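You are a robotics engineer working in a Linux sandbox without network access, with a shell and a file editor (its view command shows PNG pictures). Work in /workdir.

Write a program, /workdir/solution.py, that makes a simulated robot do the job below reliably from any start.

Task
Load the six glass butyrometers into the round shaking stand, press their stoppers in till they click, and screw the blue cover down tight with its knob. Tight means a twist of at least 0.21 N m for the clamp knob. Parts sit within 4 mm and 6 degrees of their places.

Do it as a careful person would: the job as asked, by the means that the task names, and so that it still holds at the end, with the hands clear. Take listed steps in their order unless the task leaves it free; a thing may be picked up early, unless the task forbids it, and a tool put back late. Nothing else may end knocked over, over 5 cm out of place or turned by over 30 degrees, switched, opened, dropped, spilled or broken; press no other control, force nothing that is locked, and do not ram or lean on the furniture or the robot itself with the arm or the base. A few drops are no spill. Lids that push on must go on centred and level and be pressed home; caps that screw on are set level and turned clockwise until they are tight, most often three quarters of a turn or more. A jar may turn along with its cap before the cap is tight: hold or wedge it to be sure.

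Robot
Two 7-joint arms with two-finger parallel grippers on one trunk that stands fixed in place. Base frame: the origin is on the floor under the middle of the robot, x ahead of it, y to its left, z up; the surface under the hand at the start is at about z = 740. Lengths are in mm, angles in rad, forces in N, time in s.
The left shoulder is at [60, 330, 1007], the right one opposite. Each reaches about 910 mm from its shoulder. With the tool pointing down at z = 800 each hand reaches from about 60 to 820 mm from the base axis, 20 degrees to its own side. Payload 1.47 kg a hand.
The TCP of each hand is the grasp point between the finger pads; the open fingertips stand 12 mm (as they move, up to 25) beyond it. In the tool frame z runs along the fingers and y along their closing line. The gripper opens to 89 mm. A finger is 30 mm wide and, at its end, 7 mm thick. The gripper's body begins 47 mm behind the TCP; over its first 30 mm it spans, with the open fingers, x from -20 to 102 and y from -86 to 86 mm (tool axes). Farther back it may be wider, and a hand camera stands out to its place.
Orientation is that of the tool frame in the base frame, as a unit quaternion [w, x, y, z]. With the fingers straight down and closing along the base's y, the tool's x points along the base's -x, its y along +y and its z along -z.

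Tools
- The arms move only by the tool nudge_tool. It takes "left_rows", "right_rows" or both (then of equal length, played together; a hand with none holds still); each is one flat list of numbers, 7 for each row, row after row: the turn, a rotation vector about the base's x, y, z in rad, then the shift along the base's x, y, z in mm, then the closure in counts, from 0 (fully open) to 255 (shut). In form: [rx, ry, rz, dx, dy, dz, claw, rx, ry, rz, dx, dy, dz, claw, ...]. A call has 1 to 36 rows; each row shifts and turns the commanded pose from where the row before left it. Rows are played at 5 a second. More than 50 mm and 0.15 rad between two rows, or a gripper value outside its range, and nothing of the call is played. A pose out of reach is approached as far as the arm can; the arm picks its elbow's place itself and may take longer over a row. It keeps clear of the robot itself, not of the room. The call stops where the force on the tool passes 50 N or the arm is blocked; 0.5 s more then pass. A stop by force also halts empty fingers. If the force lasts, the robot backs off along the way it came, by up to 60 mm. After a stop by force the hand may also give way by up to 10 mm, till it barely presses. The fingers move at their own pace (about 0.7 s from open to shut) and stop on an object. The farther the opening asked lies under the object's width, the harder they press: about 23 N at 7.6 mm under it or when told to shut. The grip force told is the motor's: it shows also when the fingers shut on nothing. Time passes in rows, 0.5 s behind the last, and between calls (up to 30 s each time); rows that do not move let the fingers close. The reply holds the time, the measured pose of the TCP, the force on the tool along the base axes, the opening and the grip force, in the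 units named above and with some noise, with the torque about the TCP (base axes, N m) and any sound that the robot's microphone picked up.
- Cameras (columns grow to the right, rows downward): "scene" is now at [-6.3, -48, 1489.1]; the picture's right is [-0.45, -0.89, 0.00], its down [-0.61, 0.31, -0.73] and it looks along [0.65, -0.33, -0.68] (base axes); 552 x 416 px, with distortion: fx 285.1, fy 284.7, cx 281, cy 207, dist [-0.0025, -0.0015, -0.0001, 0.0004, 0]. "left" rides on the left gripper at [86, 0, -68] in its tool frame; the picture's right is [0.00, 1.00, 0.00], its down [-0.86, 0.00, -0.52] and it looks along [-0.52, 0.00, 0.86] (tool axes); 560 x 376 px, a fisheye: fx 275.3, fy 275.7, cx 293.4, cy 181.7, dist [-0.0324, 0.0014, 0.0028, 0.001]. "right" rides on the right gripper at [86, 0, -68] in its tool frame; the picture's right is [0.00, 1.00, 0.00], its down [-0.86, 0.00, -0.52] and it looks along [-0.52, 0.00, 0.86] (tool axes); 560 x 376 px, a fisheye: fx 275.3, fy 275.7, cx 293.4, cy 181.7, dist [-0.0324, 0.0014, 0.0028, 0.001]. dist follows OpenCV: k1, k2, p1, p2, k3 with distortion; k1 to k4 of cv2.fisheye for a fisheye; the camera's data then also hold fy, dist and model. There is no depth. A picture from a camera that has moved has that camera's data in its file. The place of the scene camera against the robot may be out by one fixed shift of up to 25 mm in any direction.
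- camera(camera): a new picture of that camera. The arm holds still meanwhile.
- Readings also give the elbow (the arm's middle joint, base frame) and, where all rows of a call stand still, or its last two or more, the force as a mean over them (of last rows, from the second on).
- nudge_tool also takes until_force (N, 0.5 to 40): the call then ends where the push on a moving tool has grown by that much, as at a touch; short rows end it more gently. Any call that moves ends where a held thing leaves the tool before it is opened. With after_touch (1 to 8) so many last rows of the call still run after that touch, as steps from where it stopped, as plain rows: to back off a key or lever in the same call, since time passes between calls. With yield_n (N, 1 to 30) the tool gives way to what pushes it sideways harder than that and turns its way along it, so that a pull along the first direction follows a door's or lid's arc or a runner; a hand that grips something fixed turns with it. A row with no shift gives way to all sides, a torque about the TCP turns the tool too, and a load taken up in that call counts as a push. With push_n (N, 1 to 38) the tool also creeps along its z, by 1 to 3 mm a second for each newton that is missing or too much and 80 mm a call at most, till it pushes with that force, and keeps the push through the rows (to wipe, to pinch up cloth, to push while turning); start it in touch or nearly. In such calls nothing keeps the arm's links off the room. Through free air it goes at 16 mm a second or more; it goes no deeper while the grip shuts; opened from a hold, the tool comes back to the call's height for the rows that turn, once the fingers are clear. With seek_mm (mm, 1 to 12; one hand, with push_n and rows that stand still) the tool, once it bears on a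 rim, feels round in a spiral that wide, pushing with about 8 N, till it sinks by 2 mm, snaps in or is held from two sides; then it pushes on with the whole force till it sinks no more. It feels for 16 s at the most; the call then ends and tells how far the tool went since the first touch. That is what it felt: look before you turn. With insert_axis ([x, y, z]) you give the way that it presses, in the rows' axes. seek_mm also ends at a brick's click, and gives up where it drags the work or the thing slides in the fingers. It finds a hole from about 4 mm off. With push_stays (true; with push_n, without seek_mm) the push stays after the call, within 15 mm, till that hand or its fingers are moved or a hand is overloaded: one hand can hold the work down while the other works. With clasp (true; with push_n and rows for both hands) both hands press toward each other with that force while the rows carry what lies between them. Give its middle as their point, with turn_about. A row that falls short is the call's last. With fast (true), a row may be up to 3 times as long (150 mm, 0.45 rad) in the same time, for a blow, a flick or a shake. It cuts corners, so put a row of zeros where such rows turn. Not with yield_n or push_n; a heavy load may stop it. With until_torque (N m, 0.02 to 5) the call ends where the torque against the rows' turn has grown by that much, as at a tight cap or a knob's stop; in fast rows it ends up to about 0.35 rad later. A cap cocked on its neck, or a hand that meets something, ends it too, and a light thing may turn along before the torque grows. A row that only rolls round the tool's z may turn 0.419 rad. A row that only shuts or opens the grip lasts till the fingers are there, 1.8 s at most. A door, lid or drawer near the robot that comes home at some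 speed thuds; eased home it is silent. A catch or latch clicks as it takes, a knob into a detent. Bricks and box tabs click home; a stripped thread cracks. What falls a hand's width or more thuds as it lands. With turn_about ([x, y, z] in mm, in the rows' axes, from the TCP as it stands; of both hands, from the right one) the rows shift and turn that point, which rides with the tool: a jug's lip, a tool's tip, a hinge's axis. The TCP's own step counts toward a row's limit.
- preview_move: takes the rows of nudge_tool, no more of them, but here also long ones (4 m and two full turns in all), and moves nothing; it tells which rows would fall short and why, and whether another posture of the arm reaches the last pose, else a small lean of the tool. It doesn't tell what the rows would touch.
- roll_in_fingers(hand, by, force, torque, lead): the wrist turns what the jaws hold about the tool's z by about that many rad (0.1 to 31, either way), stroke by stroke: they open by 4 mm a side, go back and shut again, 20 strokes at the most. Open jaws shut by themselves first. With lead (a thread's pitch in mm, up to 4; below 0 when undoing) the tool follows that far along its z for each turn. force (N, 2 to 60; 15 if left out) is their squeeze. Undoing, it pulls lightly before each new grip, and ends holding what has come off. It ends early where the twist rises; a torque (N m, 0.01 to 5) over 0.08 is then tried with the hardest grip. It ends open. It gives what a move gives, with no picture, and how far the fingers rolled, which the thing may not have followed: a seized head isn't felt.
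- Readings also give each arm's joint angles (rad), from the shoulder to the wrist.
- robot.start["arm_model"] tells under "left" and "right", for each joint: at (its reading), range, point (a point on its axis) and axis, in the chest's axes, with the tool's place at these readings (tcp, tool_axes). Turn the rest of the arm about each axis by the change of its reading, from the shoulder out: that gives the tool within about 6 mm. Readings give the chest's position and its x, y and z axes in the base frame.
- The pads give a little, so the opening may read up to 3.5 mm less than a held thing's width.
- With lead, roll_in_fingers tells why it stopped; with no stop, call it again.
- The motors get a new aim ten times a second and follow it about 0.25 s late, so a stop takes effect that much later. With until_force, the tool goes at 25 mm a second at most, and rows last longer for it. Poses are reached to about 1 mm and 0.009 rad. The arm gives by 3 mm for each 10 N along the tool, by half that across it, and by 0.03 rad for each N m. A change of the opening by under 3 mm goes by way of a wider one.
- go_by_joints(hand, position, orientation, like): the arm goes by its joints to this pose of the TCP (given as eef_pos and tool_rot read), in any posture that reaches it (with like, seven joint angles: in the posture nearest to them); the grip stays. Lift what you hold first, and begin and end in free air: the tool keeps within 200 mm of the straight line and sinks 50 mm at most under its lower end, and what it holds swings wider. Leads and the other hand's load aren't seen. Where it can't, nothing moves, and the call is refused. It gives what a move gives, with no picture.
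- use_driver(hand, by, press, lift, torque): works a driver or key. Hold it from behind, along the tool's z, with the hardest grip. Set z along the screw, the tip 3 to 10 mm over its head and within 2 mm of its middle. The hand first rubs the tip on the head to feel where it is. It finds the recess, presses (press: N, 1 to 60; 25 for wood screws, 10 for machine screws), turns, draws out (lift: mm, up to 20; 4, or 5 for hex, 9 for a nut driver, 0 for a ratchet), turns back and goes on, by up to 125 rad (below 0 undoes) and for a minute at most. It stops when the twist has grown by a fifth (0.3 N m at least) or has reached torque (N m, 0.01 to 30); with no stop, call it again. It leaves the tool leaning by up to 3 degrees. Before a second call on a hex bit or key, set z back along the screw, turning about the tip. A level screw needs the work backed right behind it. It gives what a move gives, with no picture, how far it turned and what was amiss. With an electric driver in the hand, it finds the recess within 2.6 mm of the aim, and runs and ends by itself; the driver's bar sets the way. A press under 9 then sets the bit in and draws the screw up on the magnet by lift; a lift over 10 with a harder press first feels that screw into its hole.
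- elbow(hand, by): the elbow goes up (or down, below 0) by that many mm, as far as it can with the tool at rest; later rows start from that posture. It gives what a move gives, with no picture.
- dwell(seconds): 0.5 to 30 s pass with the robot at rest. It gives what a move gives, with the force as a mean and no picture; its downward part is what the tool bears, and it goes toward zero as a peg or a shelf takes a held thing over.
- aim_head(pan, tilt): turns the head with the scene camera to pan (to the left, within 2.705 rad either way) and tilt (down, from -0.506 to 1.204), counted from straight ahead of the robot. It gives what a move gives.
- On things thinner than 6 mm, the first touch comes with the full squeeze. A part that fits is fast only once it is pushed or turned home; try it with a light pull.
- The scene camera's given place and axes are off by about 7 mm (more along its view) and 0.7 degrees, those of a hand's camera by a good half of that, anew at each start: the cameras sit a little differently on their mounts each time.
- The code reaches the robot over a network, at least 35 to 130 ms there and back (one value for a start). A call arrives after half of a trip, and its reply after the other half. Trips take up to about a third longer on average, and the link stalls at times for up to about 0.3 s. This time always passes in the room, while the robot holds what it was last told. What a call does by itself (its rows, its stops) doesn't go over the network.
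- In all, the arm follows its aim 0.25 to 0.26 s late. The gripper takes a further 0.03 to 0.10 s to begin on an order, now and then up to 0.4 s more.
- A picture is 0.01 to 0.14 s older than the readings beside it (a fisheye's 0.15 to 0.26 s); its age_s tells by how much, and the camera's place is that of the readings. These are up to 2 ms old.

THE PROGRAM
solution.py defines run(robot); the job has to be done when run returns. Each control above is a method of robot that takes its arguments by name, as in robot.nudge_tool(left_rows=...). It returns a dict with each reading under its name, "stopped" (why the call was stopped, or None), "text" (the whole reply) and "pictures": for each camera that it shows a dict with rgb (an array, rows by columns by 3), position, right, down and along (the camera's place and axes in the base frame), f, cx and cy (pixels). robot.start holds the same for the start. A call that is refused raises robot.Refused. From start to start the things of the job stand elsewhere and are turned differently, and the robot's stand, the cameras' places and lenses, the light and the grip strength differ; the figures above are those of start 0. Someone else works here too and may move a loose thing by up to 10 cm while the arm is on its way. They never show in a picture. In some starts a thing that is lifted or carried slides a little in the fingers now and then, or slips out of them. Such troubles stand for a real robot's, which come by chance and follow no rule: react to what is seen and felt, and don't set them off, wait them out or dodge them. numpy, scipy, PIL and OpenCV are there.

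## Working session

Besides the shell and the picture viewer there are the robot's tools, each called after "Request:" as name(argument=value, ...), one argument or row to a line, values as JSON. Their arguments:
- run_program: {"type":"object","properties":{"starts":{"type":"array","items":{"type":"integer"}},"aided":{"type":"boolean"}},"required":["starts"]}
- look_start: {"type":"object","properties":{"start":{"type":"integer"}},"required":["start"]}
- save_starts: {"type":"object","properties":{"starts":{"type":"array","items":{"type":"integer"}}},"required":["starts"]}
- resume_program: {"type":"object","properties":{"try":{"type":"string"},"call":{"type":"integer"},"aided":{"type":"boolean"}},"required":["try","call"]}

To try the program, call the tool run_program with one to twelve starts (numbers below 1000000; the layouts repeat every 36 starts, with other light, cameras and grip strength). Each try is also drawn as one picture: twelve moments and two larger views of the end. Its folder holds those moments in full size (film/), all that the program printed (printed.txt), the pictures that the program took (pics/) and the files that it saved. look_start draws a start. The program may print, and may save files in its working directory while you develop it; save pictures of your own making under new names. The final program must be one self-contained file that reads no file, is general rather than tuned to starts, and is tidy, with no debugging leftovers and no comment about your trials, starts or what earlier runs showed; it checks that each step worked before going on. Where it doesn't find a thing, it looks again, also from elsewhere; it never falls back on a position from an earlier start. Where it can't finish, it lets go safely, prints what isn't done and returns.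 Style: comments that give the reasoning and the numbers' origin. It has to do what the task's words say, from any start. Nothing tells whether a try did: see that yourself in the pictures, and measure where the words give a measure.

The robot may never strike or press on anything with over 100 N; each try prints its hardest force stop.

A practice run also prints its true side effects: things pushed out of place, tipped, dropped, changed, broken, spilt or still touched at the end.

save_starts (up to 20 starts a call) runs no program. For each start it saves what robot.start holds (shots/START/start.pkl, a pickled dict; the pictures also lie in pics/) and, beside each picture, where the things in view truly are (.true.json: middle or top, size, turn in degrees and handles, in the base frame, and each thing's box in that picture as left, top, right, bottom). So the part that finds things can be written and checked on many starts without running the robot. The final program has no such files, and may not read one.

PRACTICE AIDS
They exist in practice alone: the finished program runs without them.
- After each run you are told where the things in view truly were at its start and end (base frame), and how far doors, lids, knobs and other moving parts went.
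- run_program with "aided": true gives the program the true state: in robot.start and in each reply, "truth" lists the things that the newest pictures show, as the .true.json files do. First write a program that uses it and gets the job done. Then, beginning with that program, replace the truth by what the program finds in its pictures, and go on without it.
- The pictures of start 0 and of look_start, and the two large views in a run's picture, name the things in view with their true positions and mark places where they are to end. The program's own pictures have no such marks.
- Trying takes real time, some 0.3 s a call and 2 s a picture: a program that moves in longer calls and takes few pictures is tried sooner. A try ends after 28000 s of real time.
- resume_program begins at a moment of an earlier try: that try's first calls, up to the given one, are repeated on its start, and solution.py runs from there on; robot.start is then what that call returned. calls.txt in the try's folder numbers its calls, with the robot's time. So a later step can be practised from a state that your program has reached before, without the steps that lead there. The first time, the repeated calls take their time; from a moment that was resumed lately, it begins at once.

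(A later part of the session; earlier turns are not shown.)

```bash
cd /workdir && sed -n 850,1240p dev/main.py
```

```text
           [((640, -110, 1090), 10), ((720, -330, 1090), -20), ((600, -560, 1090), -60)],
           [((430, -620, 1090), -80), ((450, -380, 1090), 20), ((520, -200, 1090), -70)]]
SURVEY_TILT = 31
POST = np.array([400.0, -430, 1120]), lean(-90, 0)      # where the right hand begins them
# Looks at the stand (azimuth, tilt, distance), varied enough to fix all six errors of the mount.
CALIBRATION = [(-10, 30, 260), (45, 15, 270), (20, 50, 300), (-55, 45, 300), (-100, 15, 270), (-50, 5, 330)]
# Where the cover's hub is shown to the left camera: in free air between the arms.
SHOW_PLACE = np.array([540.0, -70.0, 1190.0])
# The left hand looks up at it from one side, and otherwise waits out of the right arm's way.
HELPER_LOOKS, HELPER_WAITS, HELPER_AIM = SHOW_PLACE + [0, 140, -120], SHOW_PLACE + [0, 340, -120], lean(90, -120)
TUBE_CARRY = PLATE + TUBE_LENGTH + 16     # a tube's top, with its tip clear of rack and plate
PATIENCE = 5                              # failures in a row before giving up

# What the fingers hold: its kind, its width between them, the middle of its top in the
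# tool frame, and where that top goes and how the tool is turned when it is set down.
Load = namedtuple("Load", "kind width offset place orientation")


class Job:
    def __init__(self, robot):
        self.robot = robot
        self.hand, self.helper = Hand(robot, "right"), Hand(robot, "left")
        self.calibrated = False
        self.posture = None               # the right arm's joints at its POST
        self.grip_middle = np.zeros(3)    # where the fingers meet, in the tool frame
        self.homes = {TUBE: [], STOPPER: []}   # kind: the holes of its racks or trays
        self.fixtures = np.zeros((0, 4))  # racks and trays as balls
        self.bare = None                  # places with bare table around them
        self.stand = None                 # x, y, turn
        self.loose = {}                   # kind: places of the parts that still wait
        self.strays = {}                  # kind: places where a missing part may be
        self.doubted = []                 # places where a close look didn't find a part as expected
        self.handled = {}                 # kind: where the fingers last took one
        self.load = None
        self.holes = [EMPTY] * 6
        self.unclicked = set()            # holes whose stopper sits in the neck but hasn't clicked
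        self.covered = self.knob_on = self.tight = False

    def run(self):
        failures, surveyed = 0, False
        while not self.tight and failures < PATIENCE:
            try:
                if not surveyed:
                    self.survey()
                    surveyed = True
                to_do = sum(self.wanted().values())
                self.take_step()
                if sum(self.wanted().values()) < to_do:
                    failures = 0
            except (Trouble, self.robot.Refused) as trouble:
                print("Trouble:", trouble)
                failures, surveyed = failures + 1, False
                self.free_hand()
        self.withdraw()
        self.report()

    def take_step(self):
        """The next step in the task's order, but first the search for a part of that kind that is astray."""
        kind = next((kind for kind, count in self.wanted().items() if count), None)
        if self.unclicked:
            self.press_stopper()
        elif self.strays.get(kind) and len(self.loose[kind]) < self.wanted()[kind]:
            self.right_tube() if kind is TUBE else self.stand_up(kind)
        else:
            {TUBE: self.load_tube, STOPPER: self.fit_stopper, COVER: self.fit_cover,
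             KNOB: self.set_knob, None: self.tighten_knob}[kind]()

    def wanted(self):
        """How many parts of each kind are still to be put in."""
        return {TUBE: self.holes.count(EMPTY), STOPPER: 6 - self.holes.count(STOPPERED),
                COVER: int(not self.covered), KNOB: int(not self.knob_on)}

    def report(self):
        if self.tight:
            print("Done: six butyrometers loaded and stoppered, the cover on and its knob tight.")
            return
        left = ["%d %s(s) to put in" % (count, kind.name) for kind, count in self.wanted().items() if count]
        left += ["%d stopper(s) to press home" % len(self.unclicked)] * bool(self.unclicked)
        print("Not done:", ", ".join(left + ["the knob to tighten"]) + ".")

    # ------------------------------------------------------------ finding things

    def survey(self):
        """Find the stand and the parts that still wait, looking from more places while any is missing."""
        hand = self.hand
        if not self.calibrated:
            hand.camera.mount = np.zeros(6)
            self.take_posts()
        hand.follow([within_reach([*hand.p[:2], max(hand.p[2], CRUISE)], hand.R)])
        hand.aim_opening(FULL_OPENING)
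        if hand.stuck:
            self.untangle()
        views, stand = [], None
        for poses in SURVEYS:
            for p, azimuth in poses:
                hand.travel(np.array(p, float), lean(azimuth, SURVEY_TILT))
                views.append(hand.look())
            hand.camera.cast = colour_cast(views)
            stand = self.find_stand(views)
            if stand is None:
                continue
            self.stand = stand
            if not self.calibrated:
                views = self.calibrate(views)
            self.loose = self.find_parts(views)
            if all(len(self.loose[kind]) == count for kind, count in self.wanted().items()):
                break
        if stand is None:
            raise Trouble("the stand is not to be seen")
        self.map_table(views)
        self.strays = {kind: self.find_strays(views, kind) for kind in CYLINDERS}
        self.doubted = []

    def take_posts(self):
        """Turn the right camera away from the robot, and point the left one up at SHOW_PLACE.

        The left wrist first unwinds to where the swing needs it; the way points keep
        both hands high and apart.
        """
        helper = self.helper
        helper.wind_to(-1)
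        helper.go(np.array([520.0, 260, 1100]), lean(60, 0))
        helper.go(HELPER_WAITS, HELPER_AIM)
        self.hand.travel(*POST)
        self.posture = self.hand.joints

    def untangle(self):
        """A move that fell short may have left the arm in an awkward posture; go back to the first one."""
        hand = self.hand
        hand.follow([within_reach(hand.p + 90 * UP, hand.R)])    # moving by its joints, it may sink by 50 mm
        if hand.p[2] > CRUISE + 40:
            x, y, z, w = map(float, Rotation.from_matrix(POST[1]).as_quat())
            hand.read(self.robot.go_by_joints(hand="right", position=POST[0].tolist(), orientation=[w, x, y, z],
                                              like=self.posture))
        hand.stuck = False

    def stand_model(self, stand):
        return stand_outline(stand, self.holes)

    def find_stand(self, views):
        turn = 0.0 if self.stand is None else self.stand[2]
        if self.covered:    # the cover hides the stand, but is centred on it
            fits = [fit_part(views, COVER, xy, COVER_HOME)
                    for xy in search_cover(views, WORK_MIDDLE, WORK_HALF, COVER_HOME)[:3]]
            fits = [found._replace(values=np.append(found.values, turn)) for found in fits]
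        elif self.calibrated:
            fits = [fit(views, self.stand_model, guess)
                    for guess in search_stand(views, WORK_MIDDLE, WORK_HALF, self.holes, turn)[:5]]
        else:               # the views still disagree, so each must confirm it by itself
            fits = []
            for guess in search_stand(views, WORK_MIDDLE, WORK_HALF, self.holes, turn)[:2]:
                single = [self.stand_in(view, guess) for view in views]
                fits.append(sorted(single, key=lambda found: found.support)[-2])
        best = max(fits, key=lambda found: found.support, default=None)
        return best.values if best and best.support > STILL_THERE else None

    def stand_in(self, view, near):
        """The stand's pose as one view has it."""
        guesses = search_stand([view], near, 110, self.holes, near[2])
        return fit([view], self.stand_model, guesses[0] if guesses else near)

    def calibrate(self, views):
        """Fit the camera's mount, which is off by several mm, so that all views agree."""
        hand, camera = self.hand, self.hand.camera
        views = views + [hand.look_at(np.array([*self.stand[:2], PLATE]), *look) for look in CALIBRATION]

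        def holes_in(view, stand):
            return view.project(np.c_[hole_places(stand), np.full(6, PLATE)])

        singles = [(view, self.stand_in(view, self.stand)) for view in views]
        sightings = [(view, holes_in(view, found.values)) for view, found in singles if found.support > STILL_THERE]

        def misses(values):
            camera.mount = values[3:].copy()
            usual = camera.mount / [4, 4, 4, 0.007, 0.007, 0.007]     # the stated size of its errors
            return np.concatenate([(holes_in(view, values) - seen).ravel() for view, seen in sightings] + [usual])

        rough = least_squares(misses, [*self.stand, *camera.mount], loss="cauchy", f_scale=2, x_scale="jac").x
        misses(rough)
        self.stand = fit(views, self.stand_model, rough, (3, 2, 1.5), camera).values[:3]

        # The other parts lie at other distances and angles, which tells a shift from a turn.
        parts = [(kind, xy) for kind, places in self.find_parts(views).items() for xy in places]

        def scene(values):
            places = values[3:-6].reshape(-1, 2)
            return np.vstack([self.stand_model(values)] + [k.outline(*xy, k.top) for (k, _), xy in zip(parts, places)])

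        guess = np.concatenate([self.stand, *[xy for _, xy in parts], camera.mount])
        self.stand = fit(views, scene, guess, (2, 1.5), camera).values[:3]
        checks = [fit([view], self.stand_model, self.stand, (1.5,)) for view in views]
        if sum(c.support > SURE and np.linalg.norm((c.values - self.stand)[:2]) < 1.5 for c in checks) < len(views) - 2:
            raise Trouble("the views of the stand don't agree")
        for view in views:
            view.mask_hand()
        self.grip_middle[1] = finger_middle(views)
        self.calibrated = True
        return views

    def find_parts(self, views):
        """The parts that wait upright, ready to be picked up."""
        loose = {}
        for kind, count in self.wanted().items():
            homes = self.homes.get(kind, [])
            guesses = homes + kind.search(views, WORK_MIDDLE, WORK_HALF) if count else []
            guesses = [xy for xy in guesses if not among(xy, [self.stand[:2]], 75) and not among(xy, self.doubted, 8)]
            loose[kind] = places = []
            for found in sorted((fit_part(views, kind, xy) for xy in guesses[:count + 14]), key=lambda f: -f.support):
                xy = found.values
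                # A tube or stopper that is off its hole's axis leans or lies.
                seated = len(homes) < 6 or among(xy, homes, 2.5)
                upright = seated and not (kind is KNOB and knob_is_overturned(views, xy))
                if found.support > SURE and upright and not among(xy, places, 15) and len(places) < count:
                    places.append(xy)
        return loose

    def find_strays(self, views, kind):
        """Where to look more closely for the parts that are missing, the likeliest place first."""
        if len(self.loose[kind]) == self.wanted()[kind]:
            return []
        if kind is TUBE:
            holes = self.free_homes(TUBE) + [xy for xy, held in zip(hole_places(self.stand), self.holes) if held == EMPTY]
            return [hole for hole in holes if fit_leaning_tube(views, hole)]
        guesses = [xy for xy in (search_knob if kind is KNOB else search_fallen_stoppers)(views, WORK_MIDDLE, WORK_HALF)
                   if among(xy, [SHOULDER[:2]], TABLE_REACH) and not among(xy, [self.stand[:2]], 75)
                   and not among(xy, self.loose[kind], 12)]
        return sorted(guesses[:3], key=lambda xy: np.linalg.norm(xy - self.handled.get(kind, WORK_MIDDLE)))

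    def free_homes(self, kind):
        return [xy for xy in self.homes.get(kind, []) if not among(xy, self.loose[kind], 12)]

    def map_table(self, views):
        """Note where the table is bare, and where racks and trays are: under the parts as they are first seen."""
        points = grid(WORK_MIDDLE, WORK_HALF, 4, TABLE)
        clearance = 4 * distance_transform_edt(top_view(views, green, points) > 0.75)
        self.bare = points[::4, ::4, :2][clearance[::4, ::4] > 35]    # the knob's radius and as much again
        new = [(kind, xy) for kind, homes in self.homes.items() for xy in self.loose[kind] if not among(xy, homes, 12)]
        for kind, xy in new:
            self.homes[kind].append(xy)
        # A tray is what hides the mat round the stoppers, out to half its diagonal between two.
        points = grid(WORK_MIDDLE, WORK_HALF, 6, TRAY)
        trays = [[x, y, TRAY - 4, 4] for x, y, _ in points[top_view(views, green, points) < 0.1]
                 if among([x, y], [xy for kind, xy in new if kind is STOPPER], 32)]
        racks = [rod(xy, 26, TABLE, RACK + 10) for kind, xy in new if kind is TUBE]
        self.fixtures = np.vstack([self.fixtures, np.reshape(trays, (-1, 4)), *racks])

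    def close_views(self, xy, top):
        """Look at a place from three sides, each time from as low as the hand has room."""
        hand, balls, views = self.hand, self.spot(xy, top, 0).balls, []
        hand.aim_opening(FULL_OPENING)
        for azimuth in (-100, -20, 60):
            R = lean(azimuth, 0)
            p = within_reach([*xy, top + 65], R, 30)
            while p[2] < CRUISE and (hand_gap(p, R, FULL_OPENING, balls) < 15 or arm_gap(p, R, balls) < 30):
                p = within_reach(p + 20 * UP, R, 30)
            hand.travel(p, R)
            views.append(hand.look())
        return views

    def follow_stand(self, view):
        """Update the stand's pose from a close view."""
        if self.covered:
            found = fit_part([view], COVER, self.stand[:2], COVER_HOME)
        else:
            found = fit([view], self.stand_model, self.stand)
        if found.support < STILL_THERE or np.linalg.norm(found.values[:2] - self.stand[:2]) > 5:
            raise Trouble("the stand is not where it was")
        self.stand[:len(found.values)] = found.values

    def check_stand(self, view):
        """Notice from a passing view, if it shows enough of it, that the stand was moved."""
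        found = fit([view], self.stand_model, self.stand)
        if found.seen > 100 and (found.support < 0.3 or np.linalg.norm(found.values[:2] - self.stand[:2]) > 6):
            raise Trouble("the stand is not where it was")

    def nearest_loose(self, kind):
        if not self.loose[kind]:
            raise Trouble("no %s is to be seen" % kind.name)
        return min(self.loose[kind], key=lambda xy: np.linalg.norm(xy - self.stand[:2]))

    def bare_places(self, near):
        """Places on the bare table that the hand reaches upright, the nearest first."""
        places = [xy for xy in self.bare if spare_reach(np.array([*xy, TABLE + 80]), lean(0, 0)) > 25]
        return sorted(places, key=lambda xy: np.linalg.norm(xy - near))

    def spot(self, xy, tip, rise):
        """A Spot with the known obstacles that reach above the fingertips, except those on its own axis."""
        balls = [self.fixtures, rod(self.stand, 8, PLATE, POST_TOP), rod(self.stand, 4, POST_TOP, STUD_TOP),
                 drum(self.stand, 74, COVER_HOME - 17 if self.covered else PLATE)]
        balls += [rod(place, 11, PLATE, STOPPER_HOME if held == STOPPERED else TUBE_TOP)
                  for place, held in zip(hole_places(self.stand), self.holes) if held != EMPTY]
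        balls += [rod(place, 11, PLATE, TUBE_TOP) for place in self.loose[TUBE]]
        balls += [rod(place, 12, TRAY, STOPPER.top) for place in self.loose[STOPPER]]
        balls += [rod(place, 16, TABLE + 8, TABLE + COVER_HEIGHT) for place in self.loose[COVER] + self.loose[KNOB]]
        balls += [drum(place, 72, TABLE + 8) for place in self.loose[COVER] if np.linalg.norm(place - xy) > 10]
        balls = np.vstack(balls)
        matter = (np.linalg.norm(balls[:, :2] - xy, axis=1) > 10) & (balls[:, 2] + balls[:, 3] > tip)
        return Spot(xy, tip, rise, balls[matter])

    # ------------------------------------------------------------ handling

    def pick(self, kind, xy, R):
        """Look at a waiting part from just above, grip it and lift it a little."""
        hand = self.hand

        def grasp():
            return grasp_point(xy, kind.top - kind.depth, R) - R @ self.grip_middle

        hand.aim_opening(kind.width + 16)
        hand.travel(grasp() + 45 * UP, R)
        view = hand.look()
        guesses = [guess for guess in kind.search([view], xy, 100) if np.linalg.norm(guess - xy) < 10]
        fits = [fit_part([view], kind, guess) for guess in [xy, *guesses[:2]]]
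        fits = [found for found in fits if np.linalg.norm(found.values - xy) < 10]
        best = max(fits, key=lambda found: found.support, default=None)
        if best is None or best.support < STILL_THERE:
            self.doubted.append(xy)
            raise Trouble("the %s is not where it was" % kind.name)
        self.loose[kind] = [place for place in self.loose[kind] if np.linalg.norm(place - xy) > 10]
        xy = best.values
        self.grip(kind, kind.width, np.array([*xy, kind.top]), grasp(), R)
        hand.rise(25, step=10)
        self.check_grip()

    def grip(self, kind, width, top, p, R):
        """Come down to p, with the fingers astride the part that has its top there, and close them."""
        hand = self.hand
        hand.settle(p + 22 * UP, tolerance=1.0)    # the fingertips are still above it
        if hand.sink(22, 5, 6):
            raise Trouble("the fingers met something beside the %s" % kind.name)
        hand.settle(p, tolerance=0.8)
        hand.set_opening(0)
        offset = hand.R.T @ (top - hand.p)
        offset[1] = self.grip_middle[1]            # the fingers have centred it
        self.load = Load(kind, width, offset, top, R)
        self.handled[kind] = top[:2]
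        self.check_grip()

    def holding(self):
        return self.load is not None and abs(self.hand.opening - self.load.width) < 5

    def check_grip(self):
        if not self.holding():
            raise Trouble("the %s is not in the fingers" % self.load.kind.name)

    def load_top(self):
        return self.hand.p + self.hand.R @ self.load.offset

    def carry(self, xy, top, R, height=CRUISE):
        self.hand.travel(np.array([*xy[:2], top]) - R @ self.load.offset, R, height)
        self.check_grip()

    def carry_tube(self, xy, R):
        """A tube hangs lower than the tops of the others and the post, so it must go round them."""
        hand, offset = self.hand, self.load.offset
        start = self.load_top()[:2]
        standing = self.loose[TUBE] + [p for p, held in zip(hole_places(self.stand), self.holes) if held != EMPTY]
        posts = np.array([[*self.stand[:2], 8]] + [[*place, 12] for place in standing])
        halfway = Rotation.from_matrix([hand.R, R]).mean().as_matrix()

        def tcp(place, orientation):
            return np.array([*place, TUBE_CARRY]) - orientation @ offset

        via = detour(start, xy, posts, lambda place: spare_reach(tcp(place, halfway), halfway) > 8)
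        hand.go(tcp(via, halfway), halfway, step=25)
        hand.go(tcp(xy, R), R, step=25)
        self.check_grip()

    def measure_load(self, view):
        """Follow a slide in the fingers.  The cover's wide rim tells its whole place; of the
        small parts too little shows for more than the height, the way they slide."""
        outline, top = self.load.kind.outline, self.load_top()
        if self.load.kind is COVER:
            found = fit([view], lambda point: outline(*point), top, (12, 6, 3, 1.5))
        else:
            found = fit([view], lambda z: outline(*top[:2], *z), top[2:], (12, 6, 3, 1.5))
        if found.support > STILL_THERE:
            top[-len(found.values):] = found.values
            self.load = self.load._replace(offset=self.hand.R.T @ (top - self.hand.p))
        return found.support > STILL_THERE

    def align(self, xy, top):
        self.hand.settle(np.array([*xy[:2], top]), self.load.offset)

    def lower(self, top, step, force):
        """Lower the load until its top is at this height or it bears; returns whether it bears."""
        touched = self.hand.sink(max(self.load_top()[2] - top, step), step, force)
        self.check_grip()
        return touched

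    def lower_tube(self, xy):
```

```bash
cd /workdir && sed -n 1240,1630p dev/main.py
```

```text
    def lower_tube(self, xy):
        """Into a hole, stopping to centre it anew before its wide body and its tip arrive."""
        self.align(xy, TUBE_CARRY)
        if not self.lower(TUBE_TOP + 38, 5, 5):
            self.align(xy, TUBE_TOP + 38)
            if not self.lower(TUBE_TOP + 8, 3, 5):
                self.lower(TUBE_TOP - 6, 1, 4)
        return self.load_top()[2] - TUBE_TOP

    def release(self, clear_by=40):
        self.hand.set_opening(self.load.width + 14)
        self.load = None
        self.hand.rise(clear_by)

    def set_down(self, place, R):
        """Put the load on the table, or in its tray or rack, with its top at place; let go once it bears."""
        hand, kind = self.hand, self.load.kind
        if kind is TUBE:
            if np.linalg.norm(self.load_top()[:2] - place[:2]) > 8:
                hand.rise(TUBE_CARRY - self.load_top()[2])
                self.carry_tube(place[:2], R)
            if self.lower_tube(place[:2]) > 60:      # not yet deep enough for the hole to hold it
                raise Trouble("the butyrometer doesn't go back into its hole")
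        else:
            hand.rise(20)                            # straight off the stud, if it is on it
            self.carry(place, place[2] + 20, R, CRUISE + 20 * (kind is COVER))
            self.align(place, place[2] + 16)
            if not self.lower(place[2] - 10, 1.5, 3):
                raise Trouble("nothing bears the %s where it was to go" % kind.name)
            if kind is STOPPER and self.load_top()[2] > STOPPER.top + 8:    # its plug is beside the hole
                hand.seek(3, 6)
        self.release()

    def free_hand(self):
        """After trouble: put back what the hand holds, and get clear."""
        hand = self.hand
        for _ in range(2):
            try:
                if self.holding():
                    self.set_down(self.load.place, self.load.orientation)
            except (Trouble, self.robot.Refused) as trouble:
                print("Trouble while putting back:", trouble)
        if self.holding():                    # the last resort: let go on whatever lies below
            hand.sink(self.load_top()[2] - TABLE, 5, 3)
        self.load = None
        hand.aim_opening(hand.opening + 14 if hand.claw == 255 else hand.opening)
        hand.play(hand.rows([0, 0, 0]) * 2 + hand.rows([0, 0, np.clip(CRUISE - hand.p[2], 0, 30)], step=15))

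    def withdraw(self):
        """Up and back towards the shoulder, clear of everything."""
        hand = self.hand
        try:
            hand.travel(within_reach([*(0.7 * hand.p + 0.3 * SHOULDER)[:2], CRUISE + 60], hand.R), hand.R)
        except (Trouble, self.robot.Refused) as trouble:
            print("Trouble while withdrawing:", trouble)

    # ------------------------------------------------------------ parts that slipped out

    def right_tube(self):
        """A tube that fell back may have missed its seat, and lean in the upper plate's hole."""
        hand, hole = self.hand, self.strays[TUBE].pop(0)
        found = fit_leaning_tube(self.close_views(hole, TUBE_TOP), hole)
        if found is None:
            return
        top, axis = found
        if axis[2] > 0.995 and among(hole, self.homes[TUBE], 1):      # within 6 degrees it is in its seat
            self.loose[TUBE].append(hole)
            return
        middle = top - 9 * axis
        options = holds(self.spot(middle[:2], middle[2] - 11, 60), TUBE.width + 16, axis)
        angle = max(options.keys() & {10, 20, 30}, key=lambda a: options[a].ease, default=None)
        if angle is None:
            raise Trouble("the hand has no room at the leaning butyrometer")
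        R = options[angle].R
        upright = lean(np.degrees(np.arctan2(R[1, 0], R[0, 0])), angle)
        p = middle - R @ (pad_points([(upright, 11)])[0] + self.grip_middle)
        hand.aim_opening(TUBE.width + 16)
        hand.travel(p + 45 * UP, R)
        self.grip(TUBE, TUBE.width, top, p, R)
        place = np.array([*hole, TUBE_TOP])
        self.load = self.load._replace(place=place, orientation=upright)
        # Drawn out by 60 mm it has only its thin stem in the hole, and can swing upright there.
        hand.move(hand.rows(60 * axis, step=15))
        hand.go(place + 60 * UP - upright @ self.load.offset, upright, step=15)
        self.set_down(place, upright)
        in_stand = np.flatnonzero(np.linalg.norm(hole_places(self.stand) - hole, axis=1) < 10)
        if len(in_stand):
            self.holes[in_stand[0]] = LOADED
        else:
            self.loose[TUBE].append(hole)

    def stand_up(self, kind):
        """Bring a fallen stopper or knob upright again, looking at it anew after each move."""
        hand, xy, expected = self.hand, self.strays[kind].pop(0), UP
        for _ in range(6):
            views = self.close_views(xy, TRAY + 22)
            found = fit_fallen(views, kind, xy)
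            if found is None:
                return
            top, axis = found
            if kind is KNOB:    # its outline is the same both ways; its bore or the last move must tell
                if abs(axis[2]) > 0.7:
                    expected = -UP if knob_is_overturned(views, top[:2]) else UP
                if axis @ expected < 0:
                    top, axis = top - KNOB_HEIGHT * axis, -axis
            if axis[2] > 0.99 and abs(top[2] - kind.top) < 3:
                if not among(top[:2], self.loose[kind], 12):
                    self.loose[kind].append(top[:2])
                return
            width, p, take, put = self.plan_turn(kind, top, axis)
            hand.aim_opening(width + 12)
            hand.travel(p + 45 * UP, take.R)
            self.grip(kind, width, top, p, take.R)
            # Its top comes to about the usual height if upright, a radius up if lying, or onto the table.
            height = {1: kind.top, 0: TABLE + kind.width / 2, -1: TABLE}[round(put.axis[2])]
            self.set_down(np.array([*put.xy, height]), put.R)
            xy, expected = put.xy - 8 * put.axis[:2], put.axis
        raise Trouble("the %s doesn't stay upright" % kind.name)

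    def plan_turn(self, kind, top, axis):
        """The first of up to four moves that stand a part up: width, TCP and the two holds.

        The hand can swing it by a quarter turn at most, and not at every place and
        heading, so it may have to rest on the bare table on its way.
        """
        def goal(xy, attitude, tip):
            options = holds(self.spot(xy, tip, 45), kind.width + 16, attitude)
            return {angle: hold for angle, hold in options.items() if hold.ease > 0.5}

        rests = self.bare_places(top[:2])[:60:6]
        homes = self.free_homes(kind) if kind is STOPPER else rests
        stages = [[goal(xy, UP, kind.top - kind.depth) for xy in homes]]
        on_the_way = [goal(xy, attitude, TABLE + 1.5) for xy in rests for attitude in attitudes(0, 90, 180)]
        for _ in range(3):
            stages.append([options for options in on_the_way if easiest_move(options, stages[-1])])
        # It is taken by its body or by a plug that sticks up, with the fingers down to the table or above the trays.
        body, plug = CYLINDERS[kind][0], CYLINDERS[kind][-1]
        for (radius, *depths), floor in ((body, TABLE), (body, TRAY), (plug, TRAY)):
            middle = top - (np.mean(depths) - 3 * axis[2]) * axis      # a little above a standing cylinder's middle
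            room = min(11, middle[2] - floor - 1.5)
            spot = self.spot(middle[:2], middle[2] - room, 45)
            here = holds(spot, 2 * radius + 12, axis)
            if room < 6:        # too little for a tilted tool, which has only a corner of its pads so low
                here = {angle: hold for angle, hold in here.items() if hold.tilt < 22 and pad_points([(hold.R, room)])}
            for take, put in filter(None, (easiest_move(here, goals) for goals in stages)):
                # The fingers may bear first when it is put down; it then drops by 6 mm at most.
                for pad in pad_points([(take.R, room), (put.R, 16)]):
                    if hand_gap(middle - take.R @ pad, take.R, 2 * radius + 12, spot.balls) > 1:
                        return 2 * radius, middle - take.R @ (pad + self.grip_middle), take, put
        raise Trouble("the hand has no room at the fallen %s" % kind.name)

    # ------------------------------------------------------------ the steps

    def load_tube(self):
        """Nearest tube into the farthest hole, so that neither is in the way of those that follow."""
        hand, tube = self.hand, self.nearest_loose(TUBE)
        places, racks = hole_places(self.stand), np.mean(self.loose[TUBE], 0)
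        hole = max((i for i in range(6) if self.holes[i] == EMPTY), key=lambda i: np.linalg.norm(places[i] - racks))
        spots = [self.spot(xy, TUBE_TOP - TUBE.depth, TUBE_CARRY - TUBE_TOP) for xy in (tube, places[hole])]
        at_rack, at_stand = choose_leans(spots, TUBE.width + 14, TUBE.tilts)
        self.pick(TUBE, tube, at_rack)
        hand.rise(TUBE_CARRY - self.load_top()[2])
        self.check_stand(hand.look())
        self.check_grip()
        self.carry_tube(places[hole], at_stand)
        self.follow_stand(hand.look())
        # It must come to bear at its proper depth, give or take a slide in the fingers.
        if not -4 < self.lower_tube(hole_places(self.stand)[hole]) < 8:
            raise Trouble("the butyrometer doesn't go down into the stand")
        self.holes[hole] = LOADED
        self.release()

    def fit_stopper(self):
        hand, stopper = self.hand, self.nearest_loose(STOPPER)
        places = hole_places(self.stand)
        hole = max((i for i in range(6) if self.holes[i] == LOADED), key=lambda i: np.linalg.norm(places[i] - SHOULDER[:2]))
        spots = [self.spot(stopper, STOPPER.top - STOPPER.depth, 45),
                 self.spot(places[hole], STOPPER_HOME - STOPPER.depth, 75)]
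        at_tray, at_stand = choose_leans(spots, STOPPER.width + 14, STOPPER.tilts)
        self.pick(STOPPER, stopper, at_tray)
        self.carry(places[hole], STUD_TOP + STOPPER_LENGTH + 9, at_stand)
        view = hand.look()
        self.follow_stand(view)
        self.measure_load(view)
        neck = hole_places(self.stand)[hole]
        hand.clicked = False
        for gap in (8, 2.5):      # between its plug and the neck
            self.align(neck, TUBE_TOP + STOPPER_LENGTH + gap)
        self.lower(STOPPER_HOME - 10, 2, 8)       # the click takes less than 8 N
        if not hand.clicked:
            hand.seek(4, 12)
        if not hand.clicked and self.load_top()[2] > STOPPER_HOME + 8:
            raise Trouble("the stopper doesn't find the neck")
        # Once it is in the neck it stays there: pulling at it would lift the tube.
        self.holes[hole] = STOPPERED
        if not hand.clicked:
            self.unclicked.add(hole)
        self.release()

    def press_stopper(self):
        """Press a stopper that hasn't clicked with the tip of the shut fingers."""
        hand, hole = self.hand, min(self.unclicked)
        xy = hole_places(self.stand)[hole]
        R, = choose_leans([self.spot(xy, STOPPER_HOME, 45)], 0, STOPPER.tilts)
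        tip = self.grip_middle + [-0.7 * FINGER_HALF_WIDTH, 0, FINGERTIP]     # near their lowest edge
        hand.aim_opening(0)
        hand.travel(np.array([*xy, STOPPER_HOME + 25]) - R @ tip, R)
        hand.clicked = False
        hand.sink(35, 2, 22)
        hand.rise(35)
        # Without a click even under 22 N, it must have been home already; its height tells.
        if not hand.clicked and self.stopper_heights()[hole] > STOPPER_HOME + 1.5:
            raise Trouble("a stopper doesn't click in")
        self.unclicked.discard(hole)

    def stopper_heights(self):
        """Look at the stand from two sides, update its pose and measure the top of each stopper."""
        self.hand.aim_opening(FULL_OPENING)
        views = [self.hand.look_at(np.array([*self.stand[:2], STOPPER_HOME]), *look)
                 for look in ((20, 45, 220), (-50, 10, 220))]
        found = fit(views, self.stand_model, self.stand)
        if found.support < STILL_THERE:
            raise Trouble("the stand is not where it was")
        self.stand = found.values
        fits = [fit(views, lambda point: stopper_outline(*point), [*xy, STOPPER_HOME], (8, 4, 2, 1.5))
                for xy in hole_places(self.stand)]
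        return np.array([f.values[2] if f.support > STILL_THERE else np.inf for f in fits])

    def fit_cover(self):
        """The pockets under the cover must meet the stoppers, so its turn is read from below."""
        hand = self.hand
        proud = np.flatnonzero(self.stopper_heights() > STOPPER_HOME + 2.5)
        if len(proud):
            self.unclicked.update(proud)
            raise Trouble("not all stoppers are home")
        cover = self.nearest_loose(COVER)
        spots = [self.spot(cover, COVER.top - COVER.depth, 250), self.spot(self.stand[:2], COVER_HOME, 60)]
        R, _ = choose_leans(spots, COVER.width + 14, COVER.tilts)
        self.pick(COVER, cover, R)
        facing = Rotation.from_rotvec([0, 0, -np.arctan2(R[1, 0], R[0, 0])]).as_matrix() @ R     # azimuth 0
        self.carry(SHOW_PLACE, SHOW_PLACE[2], facing, CRUISE + 20)
        view = hand.look()
        self.measure_load(view)
        self.helper.go(HELPER_LOOKS, HELPER_AIM)
        from_below = self.helper.look()
        self.helper.go(HELPER_WAITS, HELPER_AIM)
        pockets = hand.R.T @ self.level(pocket_turn(from_below, self.load_top() - COVER_HEIGHT * UP))
        self.check_stand(view)

        def matched(extra=0.0):
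            """The tool's orientation that has a pocket over each stopper, at an azimuth of -45 to 15 degrees."""
            x, y, _ = facing @ pockets
            turn = (self.stand[2] - np.arctan2(y, x) + np.pi / 4) % (np.pi / 3) - np.pi / 4
            return Rotation.from_rotvec([0, 0, turn + extra]).as_matrix() @ facing

        self.carry(self.stand, STUD_TOP + COVER_HEIGHT + 20, matched())
        if not self.measure_load(hand.look()):
            raise Trouble("the cover can't be made out in the fingers")
        self.thread_on(STUD_TOP + COVER_HEIGHT, COVER_HOME + 8, COVER_HOME - 7)
        # The pockets have 1 mm of play, or about 1 degree; try to either side if it rests on the stoppers.
        for extra in np.radians([1.5, -1.5, 3, -3, 4.5, -4.5, np.nan]):
            self.measure_load(hand.look())
            if self.load_top()[2] < COVER_HOME + 2.5:
                break
            if np.isnan(extra):
                raise Trouble("the cover doesn't settle on the stoppers")
            hand.go(np.array([*self.stand[:2], COVER_HOME + 10]) - matched(extra) @ self.load.offset, matched(extra))
            self.lower(COVER_HOME - 7, 1, 8)
        self.covered = True
        self.release()
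        if abs(self.height_of(COVER, COVER_HOME) - COVER_HOME) > 3:
            raise Trouble("the cover doesn't lie as it should")

    @staticmethod
    def level(angle):
        return np.array([np.cos(angle), np.sin(angle), 0])

    def thread_on(self, meets, enough, aim):
        """Lower the load over the stud, which it meets at one height of its top, until that is under enough."""
        self.align(self.stand, meets + 3)
        for attempt in range(4):
            # 7 N passes the chamfers; the stand isn't fixed, so it takes no more at a time.
            self.lower(aim, 1.5, 7)
            if self.load_top()[2] < enough:
                return
            if self.load_top()[2] > meets - 6 and attempt < 2:
                self.hand.seek(3, 9)
        raise Trouble("the %s doesn't go over the stud" % self.load.kind.name)

    def height_of(self, kind, top):
        """The height of a part's top on the stand's axis, from where the hand is."""
        found = fit([self.hand.look()], lambda point: kind.outline(*point), [*self.stand[:2], top], (10, 5, 2.5, 1.5))
        if found.support < STILL_THERE or np.linalg.norm(found.values[:2] - self.stand[:2]) > 5:
            raise Trouble("the %s is not to be seen on the stand" % kind.name)
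        return found.values[2]

    def knob_lean(self):
        """Upright where the hand reaches the stud so; else tilted enough to swing 45 degrees each way round it."""
        x, y = self.stand[:2] - SHOULDER[:2]
        outward = np.degrees(np.arctan2(y, x))
        for tilt in (0, *range(20, 61, 5)):
            ends = [lean(outward + swing, tilt) for swing in (-45, 45)]
            if min(spare_reach(grasp_point(self.stand, STUD_TOP + 15, R), R) for R in ends) > (15 if tilt else 0):
                return outward, tilt
        raise Trouble("the stand is out of reach")

    def set_knob(self):
        """The knob is taken at the tilt that the turning needs; if that is out of reach, it is fetched nearer first."""
        hand, knob = self.hand, self.nearest_loose(KNOB)
        tip, opening = KNOB.top - KNOB.depth, KNOB.width + 16
        outward, tilt = self.knob_lean()

        def ease_at(xy):
            spot = self.spot(xy, tip, 50)
            return max(ease(spot, opening, lean(azimuth, tilt)) for azimuth in (-60, -20, 20))

        if ease_at(knob) < 0.5:
            place = next((xy for xy in self.bare_places(knob) if ease_at(xy) > 1), None)
            if place is None:
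                raise Trouble("there is no free place to change the grip on the knob")
            fetch, put = choose_leans([self.spot(xy, tip, 50) for xy in (knob, place)], opening, KNOB.tilts)
            self.pick(KNOB, knob, fetch)
            self.set_down(np.array([*place, KNOB.top]), put)
            knob = place
        R, = choose_leans([self.spot(knob, tip, 50)], opening, [tilt])
        self.pick(KNOB, knob, R)
        self.carry(self.stand, STUD_TOP + KNOB_HEIGHT + 8, lean(outward + 45, tilt) if tilt else R, CRUISE - 5)
        view = hand.look()
        self.follow_stand(view)
        self.measure_load(view)
        self.thread_on(STUD_TOP + KNOB_HEIGHT, KNOB_SET + 2.5, KNOB_SET - 6)
        # The first strokes follow at once, in the grip that holds it level.
        self.knob_on, self.load = True, None
        self.screw_down(tilt)

    def tighten_knob(self):
        """Take up the turning again after an interruption."""
        hand, (outward, tilt) = self.hand, self.knob_lean()
        R = lean(outward + 45 * bool(tilt), tilt)
        hand.aim_opening(KNOB.width + 16)
        hand.travel(grasp_point(self.stand, KNOB_SET + 6, R), R, CRUISE - 5)
        top = self.height_of(KNOB, (KNOB_SET + KNOB_HOME) / 2)
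        hand.settle(grasp_point(self.stand, top - KNOB.depth, R) - R @ self.grip_middle)
        self.screw_down(tilt)

    def screw_down(self, tilt):
        """Turn clockwise until the twist is reached, and see that the knob is down on the hub by then."""
        hand = self.hand
        wound = hand.joints[6]
        twisted = self.crank_knob() if tilt else self.roll_knob()
        hand.set_opening(KNOB.width + 16)
        hand.rise(25, step=15)
        if not tilt:
            hand.wind_to(wound)
        if self.height_of(KNOB, KNOB_HOME) > KNOB_HOME + 2.5 or not twisted:
            raise Trouble("the knob is not yet tight")
        self.tight = True

    def roll_knob(self):
        """With the tool on the knob's axis, the wrist turns it.  Returns whether the twist was reached."""
        for _ in range(5):      # six turns take it home, and a call makes two to three
            reply = self.hand.read(self.robot.roll_in_fingers(hand="right", by=25, lead=THREAD_PITCH, torque=TWIST))
            if reply["stopped"]:
                return "torque asked for" in reply["text"]
        return False

    def crank_knob(self):
        """The tilted hand swings round the knob, a quarter turn at a time.  Returns whether the twist was reached."""
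        hand = self.hand
        p, R = hand.p, hand.R
        for stroke in range(32):
            hand.set_opening(0)
            axis = [*map(float, self.stand[:2] - hand.p[:2]), 0.0]
            stopped = hand.play(hand.rows(-THREAD_PITCH / 4 * UP, -np.pi / 2 * UP), turn_about=axis, until_torque=TWIST)
            if stopped:
                return "torque" in stopped
            hand.set_opening(KNOB.width + 12)
            axis = [*map(float, self.stand[:2] - hand.p[:2]), 0.0]
            hand.play(hand.rows([0, 0, 0], Rotation.from_matrix(R @ hand.R.T).as_rotvec()), turn_about=axis)
            hand.settle(p - min(THREAD_PITCH * (stroke + 1) / 4, KNOB_SET - KNOB_HOME) * UP)
        return False


def run(robot):
    Job(robot).run()
```

```bash
cd /workdir && cat dev/elb.py dev/wrap.py dev/mk.sh dev/ed.py; cat dev/kin.py | head -80; ls runs | tail -40
```

```text
import sys; sys.path.insert(0,'/workdir/dev')
from rp import *
import collections
W=collections.defaultdict(list)
for run in sorted(sum([glob.glob('/workdir/runs/'+p+'*') for p in sys.argv[1:]],[])):
    try: L=pickle.load(open(run+'/log.pkl','rb'))
    except Exception: continue
    for i,(n,kw,r,tag) in enumerate(L):
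        if 'right_elbow' in r:
            e=r['right_elbow']; p=r['right_eef_pos']
            key=tag.split('/')[-1]+(' @%d,%d'%(round(p[0],-1),round(p[1],-1)) if tag.endswith(('survey','take_posts')) else '')
            W[key].append((e[0]+e[1],run.split('/')[-1],i,np.round(p).tolist(),np.round(e).tolist()))
for k,v in sorted(W.items(),key=lambda kv:min(kv[1])[0])[:14]: print('%-26s n%4d med %4.0f min %4.0f'%(k,len(v),np.median([x[0] for x in v]),min(v)[0]),*min(v)[1:])


# ======== development wrapper (not part of the program) ========
import pickle as _pk, traceback as _tb, builtins as _bi, time as _time
np.set_printoptions(suppress=True, linewidth=200, precision=1)
_OUT = open('out.txt', 'w'); _LOG = []; _ST = dict(n=0, t=0, truth=None, depth=0, tag='')
def _say(*a):
    _bi.print('[%d %.0f]' % (_ST['n'], _ST['t']), ' ' * _ST['depth'], *a, file=_OUT); _OUT.flush()
def print(*a):
    _say('!!!', *a); _bi.print('[%d]' % _ST['n'], *a)
class _Rec:
    def __init__(s, r): s._r = r; s.start = r.start; s.Refused = r.Refused; _LOG.append(('start', {}, s.pack(r.start), ''))
    def pack(s, r):
        r = dict(r); r['pictures'] = {c: {k: (cv2.imencode('.png', v)[1] if k == 'rgb' else v) for k, v in p.items()} for c, p in (r.get('pictures') or {}).items()}
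        return r
    def __getattr__(s, name):
        f = getattr(s._r, name)
        def call(**kw):
            _ST['n'] += 1
            try: r = f(**kw)
            except s.Refused as e: _say('REFUSED', name, str(e)[:200]); raise
            _ST['t'] = r.get('t', _ST['t']) or _ST['t']
            if name == 'camera': _ST['truth'] = r.get('truth')
            _LOG.append((name, kw, s.pack(r), _ST['tag']))
            txt = r['text']; heard = [l for l in txt.split('\n') if 'heard' in l]
            if r.get('stopped') or heard or name == 'roll_in_fingers' or 'seek_mm' in kw:
                _say('   >', name, {k: v for k, v in kw.items() if 'rows' not in k}, '|', (r.get('stopped') or '').split(';')[0].replace('the force on the tool changed by as much as was asked','touch').replace('stopped in ','').replace(' (right hand)',''), '|', heard, 'F', r.get('right_force'), 'z', r.get('right_eef_pos'), [l[:200] for l in txt.split('\n') if not l.startswith(('t:', 'left_', 'right_', 'chest', 'head', 'stopped', 'heard'))] if name == 'roll_in_fingers' or 'seek_mm' in kw else '')
            r = dict(r); r.pop('truth', None)
            return r
        return call
def _fmt(v):
    if isinstance(v, Kind): return v.name
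    if isinstance(v, View): return 'view'
    if isinstance(v, np.ndarray) and v.shape == (3, 3): return 'R(az%.0f,t%.0f)' % (np.degrees(np.arctan2(v[1, 0], v[0, 0])), np.degrees(np.arccos(np.clip(-v[2, 2], -1, 1))))
    if isinstance(v, Fit): return 'Fit(%s %.2f %d)' % (v.values[:3], v.support, v.seen)
    if isinstance(v, Hold): return 'Hold(%.2f %s ax%s %s)' % (v.ease, np.round(v.xy), np.round(v.axis, 2).tolist(), _fmt(v.R))
    if isinstance(v, tuple) and len(v) <= 4: return '(' + ', '.join(_fmt(x) for x in v) + ')'
    if isinstance(v, (list, tuple)): return '[%d]' % len(v)
    if isinstance(v, dict): return str({_fmt(k): np.round(x).tolist() for k, x in v.items()})
    if isinstance(v, (float, np.floating)): return '%.1f' % v
    return str(v)
_NAME = {'butyrometer': 'butyrometer', 'stopper': 'rubber stopper', 'cover': 'stand cover', 'knob': 'clamp knob'}
def _near(name, p):
    T = [t for t in (_ST['truth'] or []) if t['name'] == name]
    return min(T, key=lambda t: np.linalg.norm(np.array(t['centre'])[:len(p)] - p)) if T else None
def _trace(cls, name):
    f = getattr(cls, name)
    def g(self, *a, **k):
        _say(name, *[_fmt(x) for x in a]); _ST['depth'] += 1; old = _ST['tag']; _ST['tag'] = old + '/' + name
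        try: r = f(self, *a, **k)
        finally: _ST['depth'] -= 1; _ST['tag'] = old
        extra = []
        if name in ('pick', 'measure_load', 'lower', 'thread_on', 'align', 'carry', 'carry_tube') and self.load:
            top = self.load_top(); extra = ['top', top, 'w', self.hand.opening]
            if name == 'measure_load':
                t = _near(_NAME[self.load.kind.name], top)
                if t: extra += ['TRUE', t['centre'], t['foot_top_z'], 'tilt', t['tilt'], 'yaw', t['yaw']]
        if name in ('follow_stand', 'calibrate', 'stopper_heights', 'survey'):
            extra = ['stand', self.stand[:2], '%.1f' % np.degrees(self.stand[2])]; t = _near('shaking stand', self.stand[:2])
            if t: extra += ['TRUE', t['centre'][:2], t['yaw']]
        if name == 'calibrate': extra += [self.hand.camera.mount[:3], 1000 * self.hand.camera.mount[3:], self.grip_middle]
        if r is not None or extra: _say(' =', name, _fmt(r), *extra)
        return r
    setattr(cls, name, g)
for _n in ('survey take_posts find_stand calibrate find_parts follow_stand check_stand pick carry carry_tube measure_load lower lower_tube set_down free_hand withdraw '
           'untangle right_tube stand_up plan_turn grip close_views crank_knob roll_knob knob_lean find_strays load_tube fit_stopper press_stopper stopper_heights fit_cover thread_on height_of set_knob tighten_knob screw_down').split():
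    if hasattr(Job, _n): _trace(Job, _n)
_fit = fit
def fit(views, *a, **k):
    r = _fit(views, *a, **k)
    if 'survey' not in _ST['tag']: _say('  fit', _fmt(r))
    return r
_ff, _fl = fit_fallen, fit_leaning_tube
def _quiet(f):
    def g(*a):
        old = _ST['tag']; _ST['tag'] += '/survey'
        try: r = f(*a)
        finally: _ST['tag'] = old
        if r is not None:
            name = 'butyrometer' if f is _fl else _NAME[a[1].name]; t = _near(name, r[0] - 10 * r[1])
            _say('  ', f.__name__, r[0], np.round(r[1], 2).tolist(), 'TRUE', t and (t['centre'], t['foot_top_z'], t['tilt']))
        elif 'survey' not in old: _say('  ', f.__name__, None)
        return r
    return g
fit_fallen, fit_leaning_tube = _quiet(_ff), _quiet(_fl)
_pt = pocket_turn
def pocket_turn(*a):
    r = _pt(*a); _say('  pocket', np.degrees(r).round(2)); return r
_run = run
def run(robot):
    try: _run(_Rec(robot))
    except BaseException: _say(_tb.format_exc()); _bi.print(_tb.format_exc()[-600:])
    finally: _pk.dump(_LOG, open('log.pkl', 'wb'))
cat dev/main.py dev/wrap.py $1 > solution.py; python -B -c "import solution"; rm -f out.txt; date
s=open('/workdir/dev/main.py').read()
def rep(a,b,n=1):
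    global s
    assert s.count(a)==n,(s.count(a),a)
    s=s.replace(a,b)
def between(a,b,new):
    global s
    i=s.index(a); j=s.index(b,i); s=s[:i]+new+s[j:]
def save(): open('/workdir/dev/main.py','w').write(s)
import numpy as np, pickle
from scipy.spatial.transform import Rotation as Rot
class Arm:
    def __init__(s,m,chest=np.array([0,0,1007.])):
        s.at=np.array(m['at']); s.rng=np.array(m['range']); s.pt=np.array(m['point'])+chest
        s.ax=np.array(m['axis']); s.ax/=np.linalg.norm(s.ax,axis=1)[:,None]
        s.tcp=np.array(m['tcp'])+chest; s.R0=Rot.from_matrix(np.array(m['tool_axes']).T).as_matrix()
    def fk(s,q):
        R=np.eye(3); t=np.zeros(3); P=[];A=[]
        for i in range(7):
            P.append(R@s.pt[i]+t); A.append(R@s.ax[i])
            r=Rot.from_rotvec(s.ax[i]*(q[i]-s.at[i])).as_matrix()
            t=t+R@(s.pt[i]-r@s.pt[i]); R=R@r
        return R@s.tcp+t,R@s.R0,np.array(P),np.array(A)
    def ik(s,p,R,q,n=100):
        q=np.array(q,float)
        for _ in range(n):
            x,Q,P,A=s.fk(q)
            e=np.r_[p-x,200*Rot.from_matrix(R@Q.T).as_rotvec()]
            if np.linalg.norm(e)<0.05: break
            J=np.r_[np.cross(A,x-P).T,200*A.T]
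            d=J.T@np.linalg.solve(J@J.T+25*np.eye(6),e)
            d*=min(1,0.3/np.abs(d).max())
            q=np.clip(q+d,s.rng[:,0],s.rng[:,1])
        return q,np.linalg.norm(e)
def pose(az,tilt,roll=0):
    # tool z leans by tilt toward azimuth az; roll 0: tool x points back toward the robot (camera on near side)
    R0=np.diag([-1.,1,-1])
    return Rot.from_euler('z',az).as_matrix()@Rot.from_euler('y',-tilt).as_matrix()@R0@Rot.from_euler('z',roll).as_matrix()
if __name__=='__main__':
    st=pickle.load(open('shots/0/start.pkl','rb'))
    a=Arm(st['arm_model']['right'])
    print(np.round(a.fk(np.zeros(7))[2],1),np.round(a.fk(np.zeros(7))[0],1)); print(np.round(a.fk(np.zeros(7))[3],2),np.round(a.fk(np.zeros(7))[1],2))
    for z in (755,800,930,1000,1080,1130):
      out=[]
      for tilt in range(0,91,10):
        q=a.at.copy(); best=0
        R=pose(0,np.radians(tilt))
        for r in range(500,950,5):
            q,e=a.ik(np.array([60+r,-330,z]),R,q,200)
            if e<0.5: best=r; qb=q
            elif best: break
        out.append(best)
      print(z,out,np.round(qb,2))
024_start29
024_start3
024_start30
024_start31
024_start32
024_start33
024_start34
024_start35
024_start4
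025_start1
025_start11
025_start14
025_start23
025_start5
025_start8
026_start0
026_start14
026_start16
026_start22
026_start5
026_start8
027_start0
027_start14
027_start16
027_start20
027_start22
027_start25
027_start5
027_start8
028_start11
028_start12
028_start22
028_start25
028_start5
028_start9
029_start15
029_start22
029_start25
029_start7
029_start9
```

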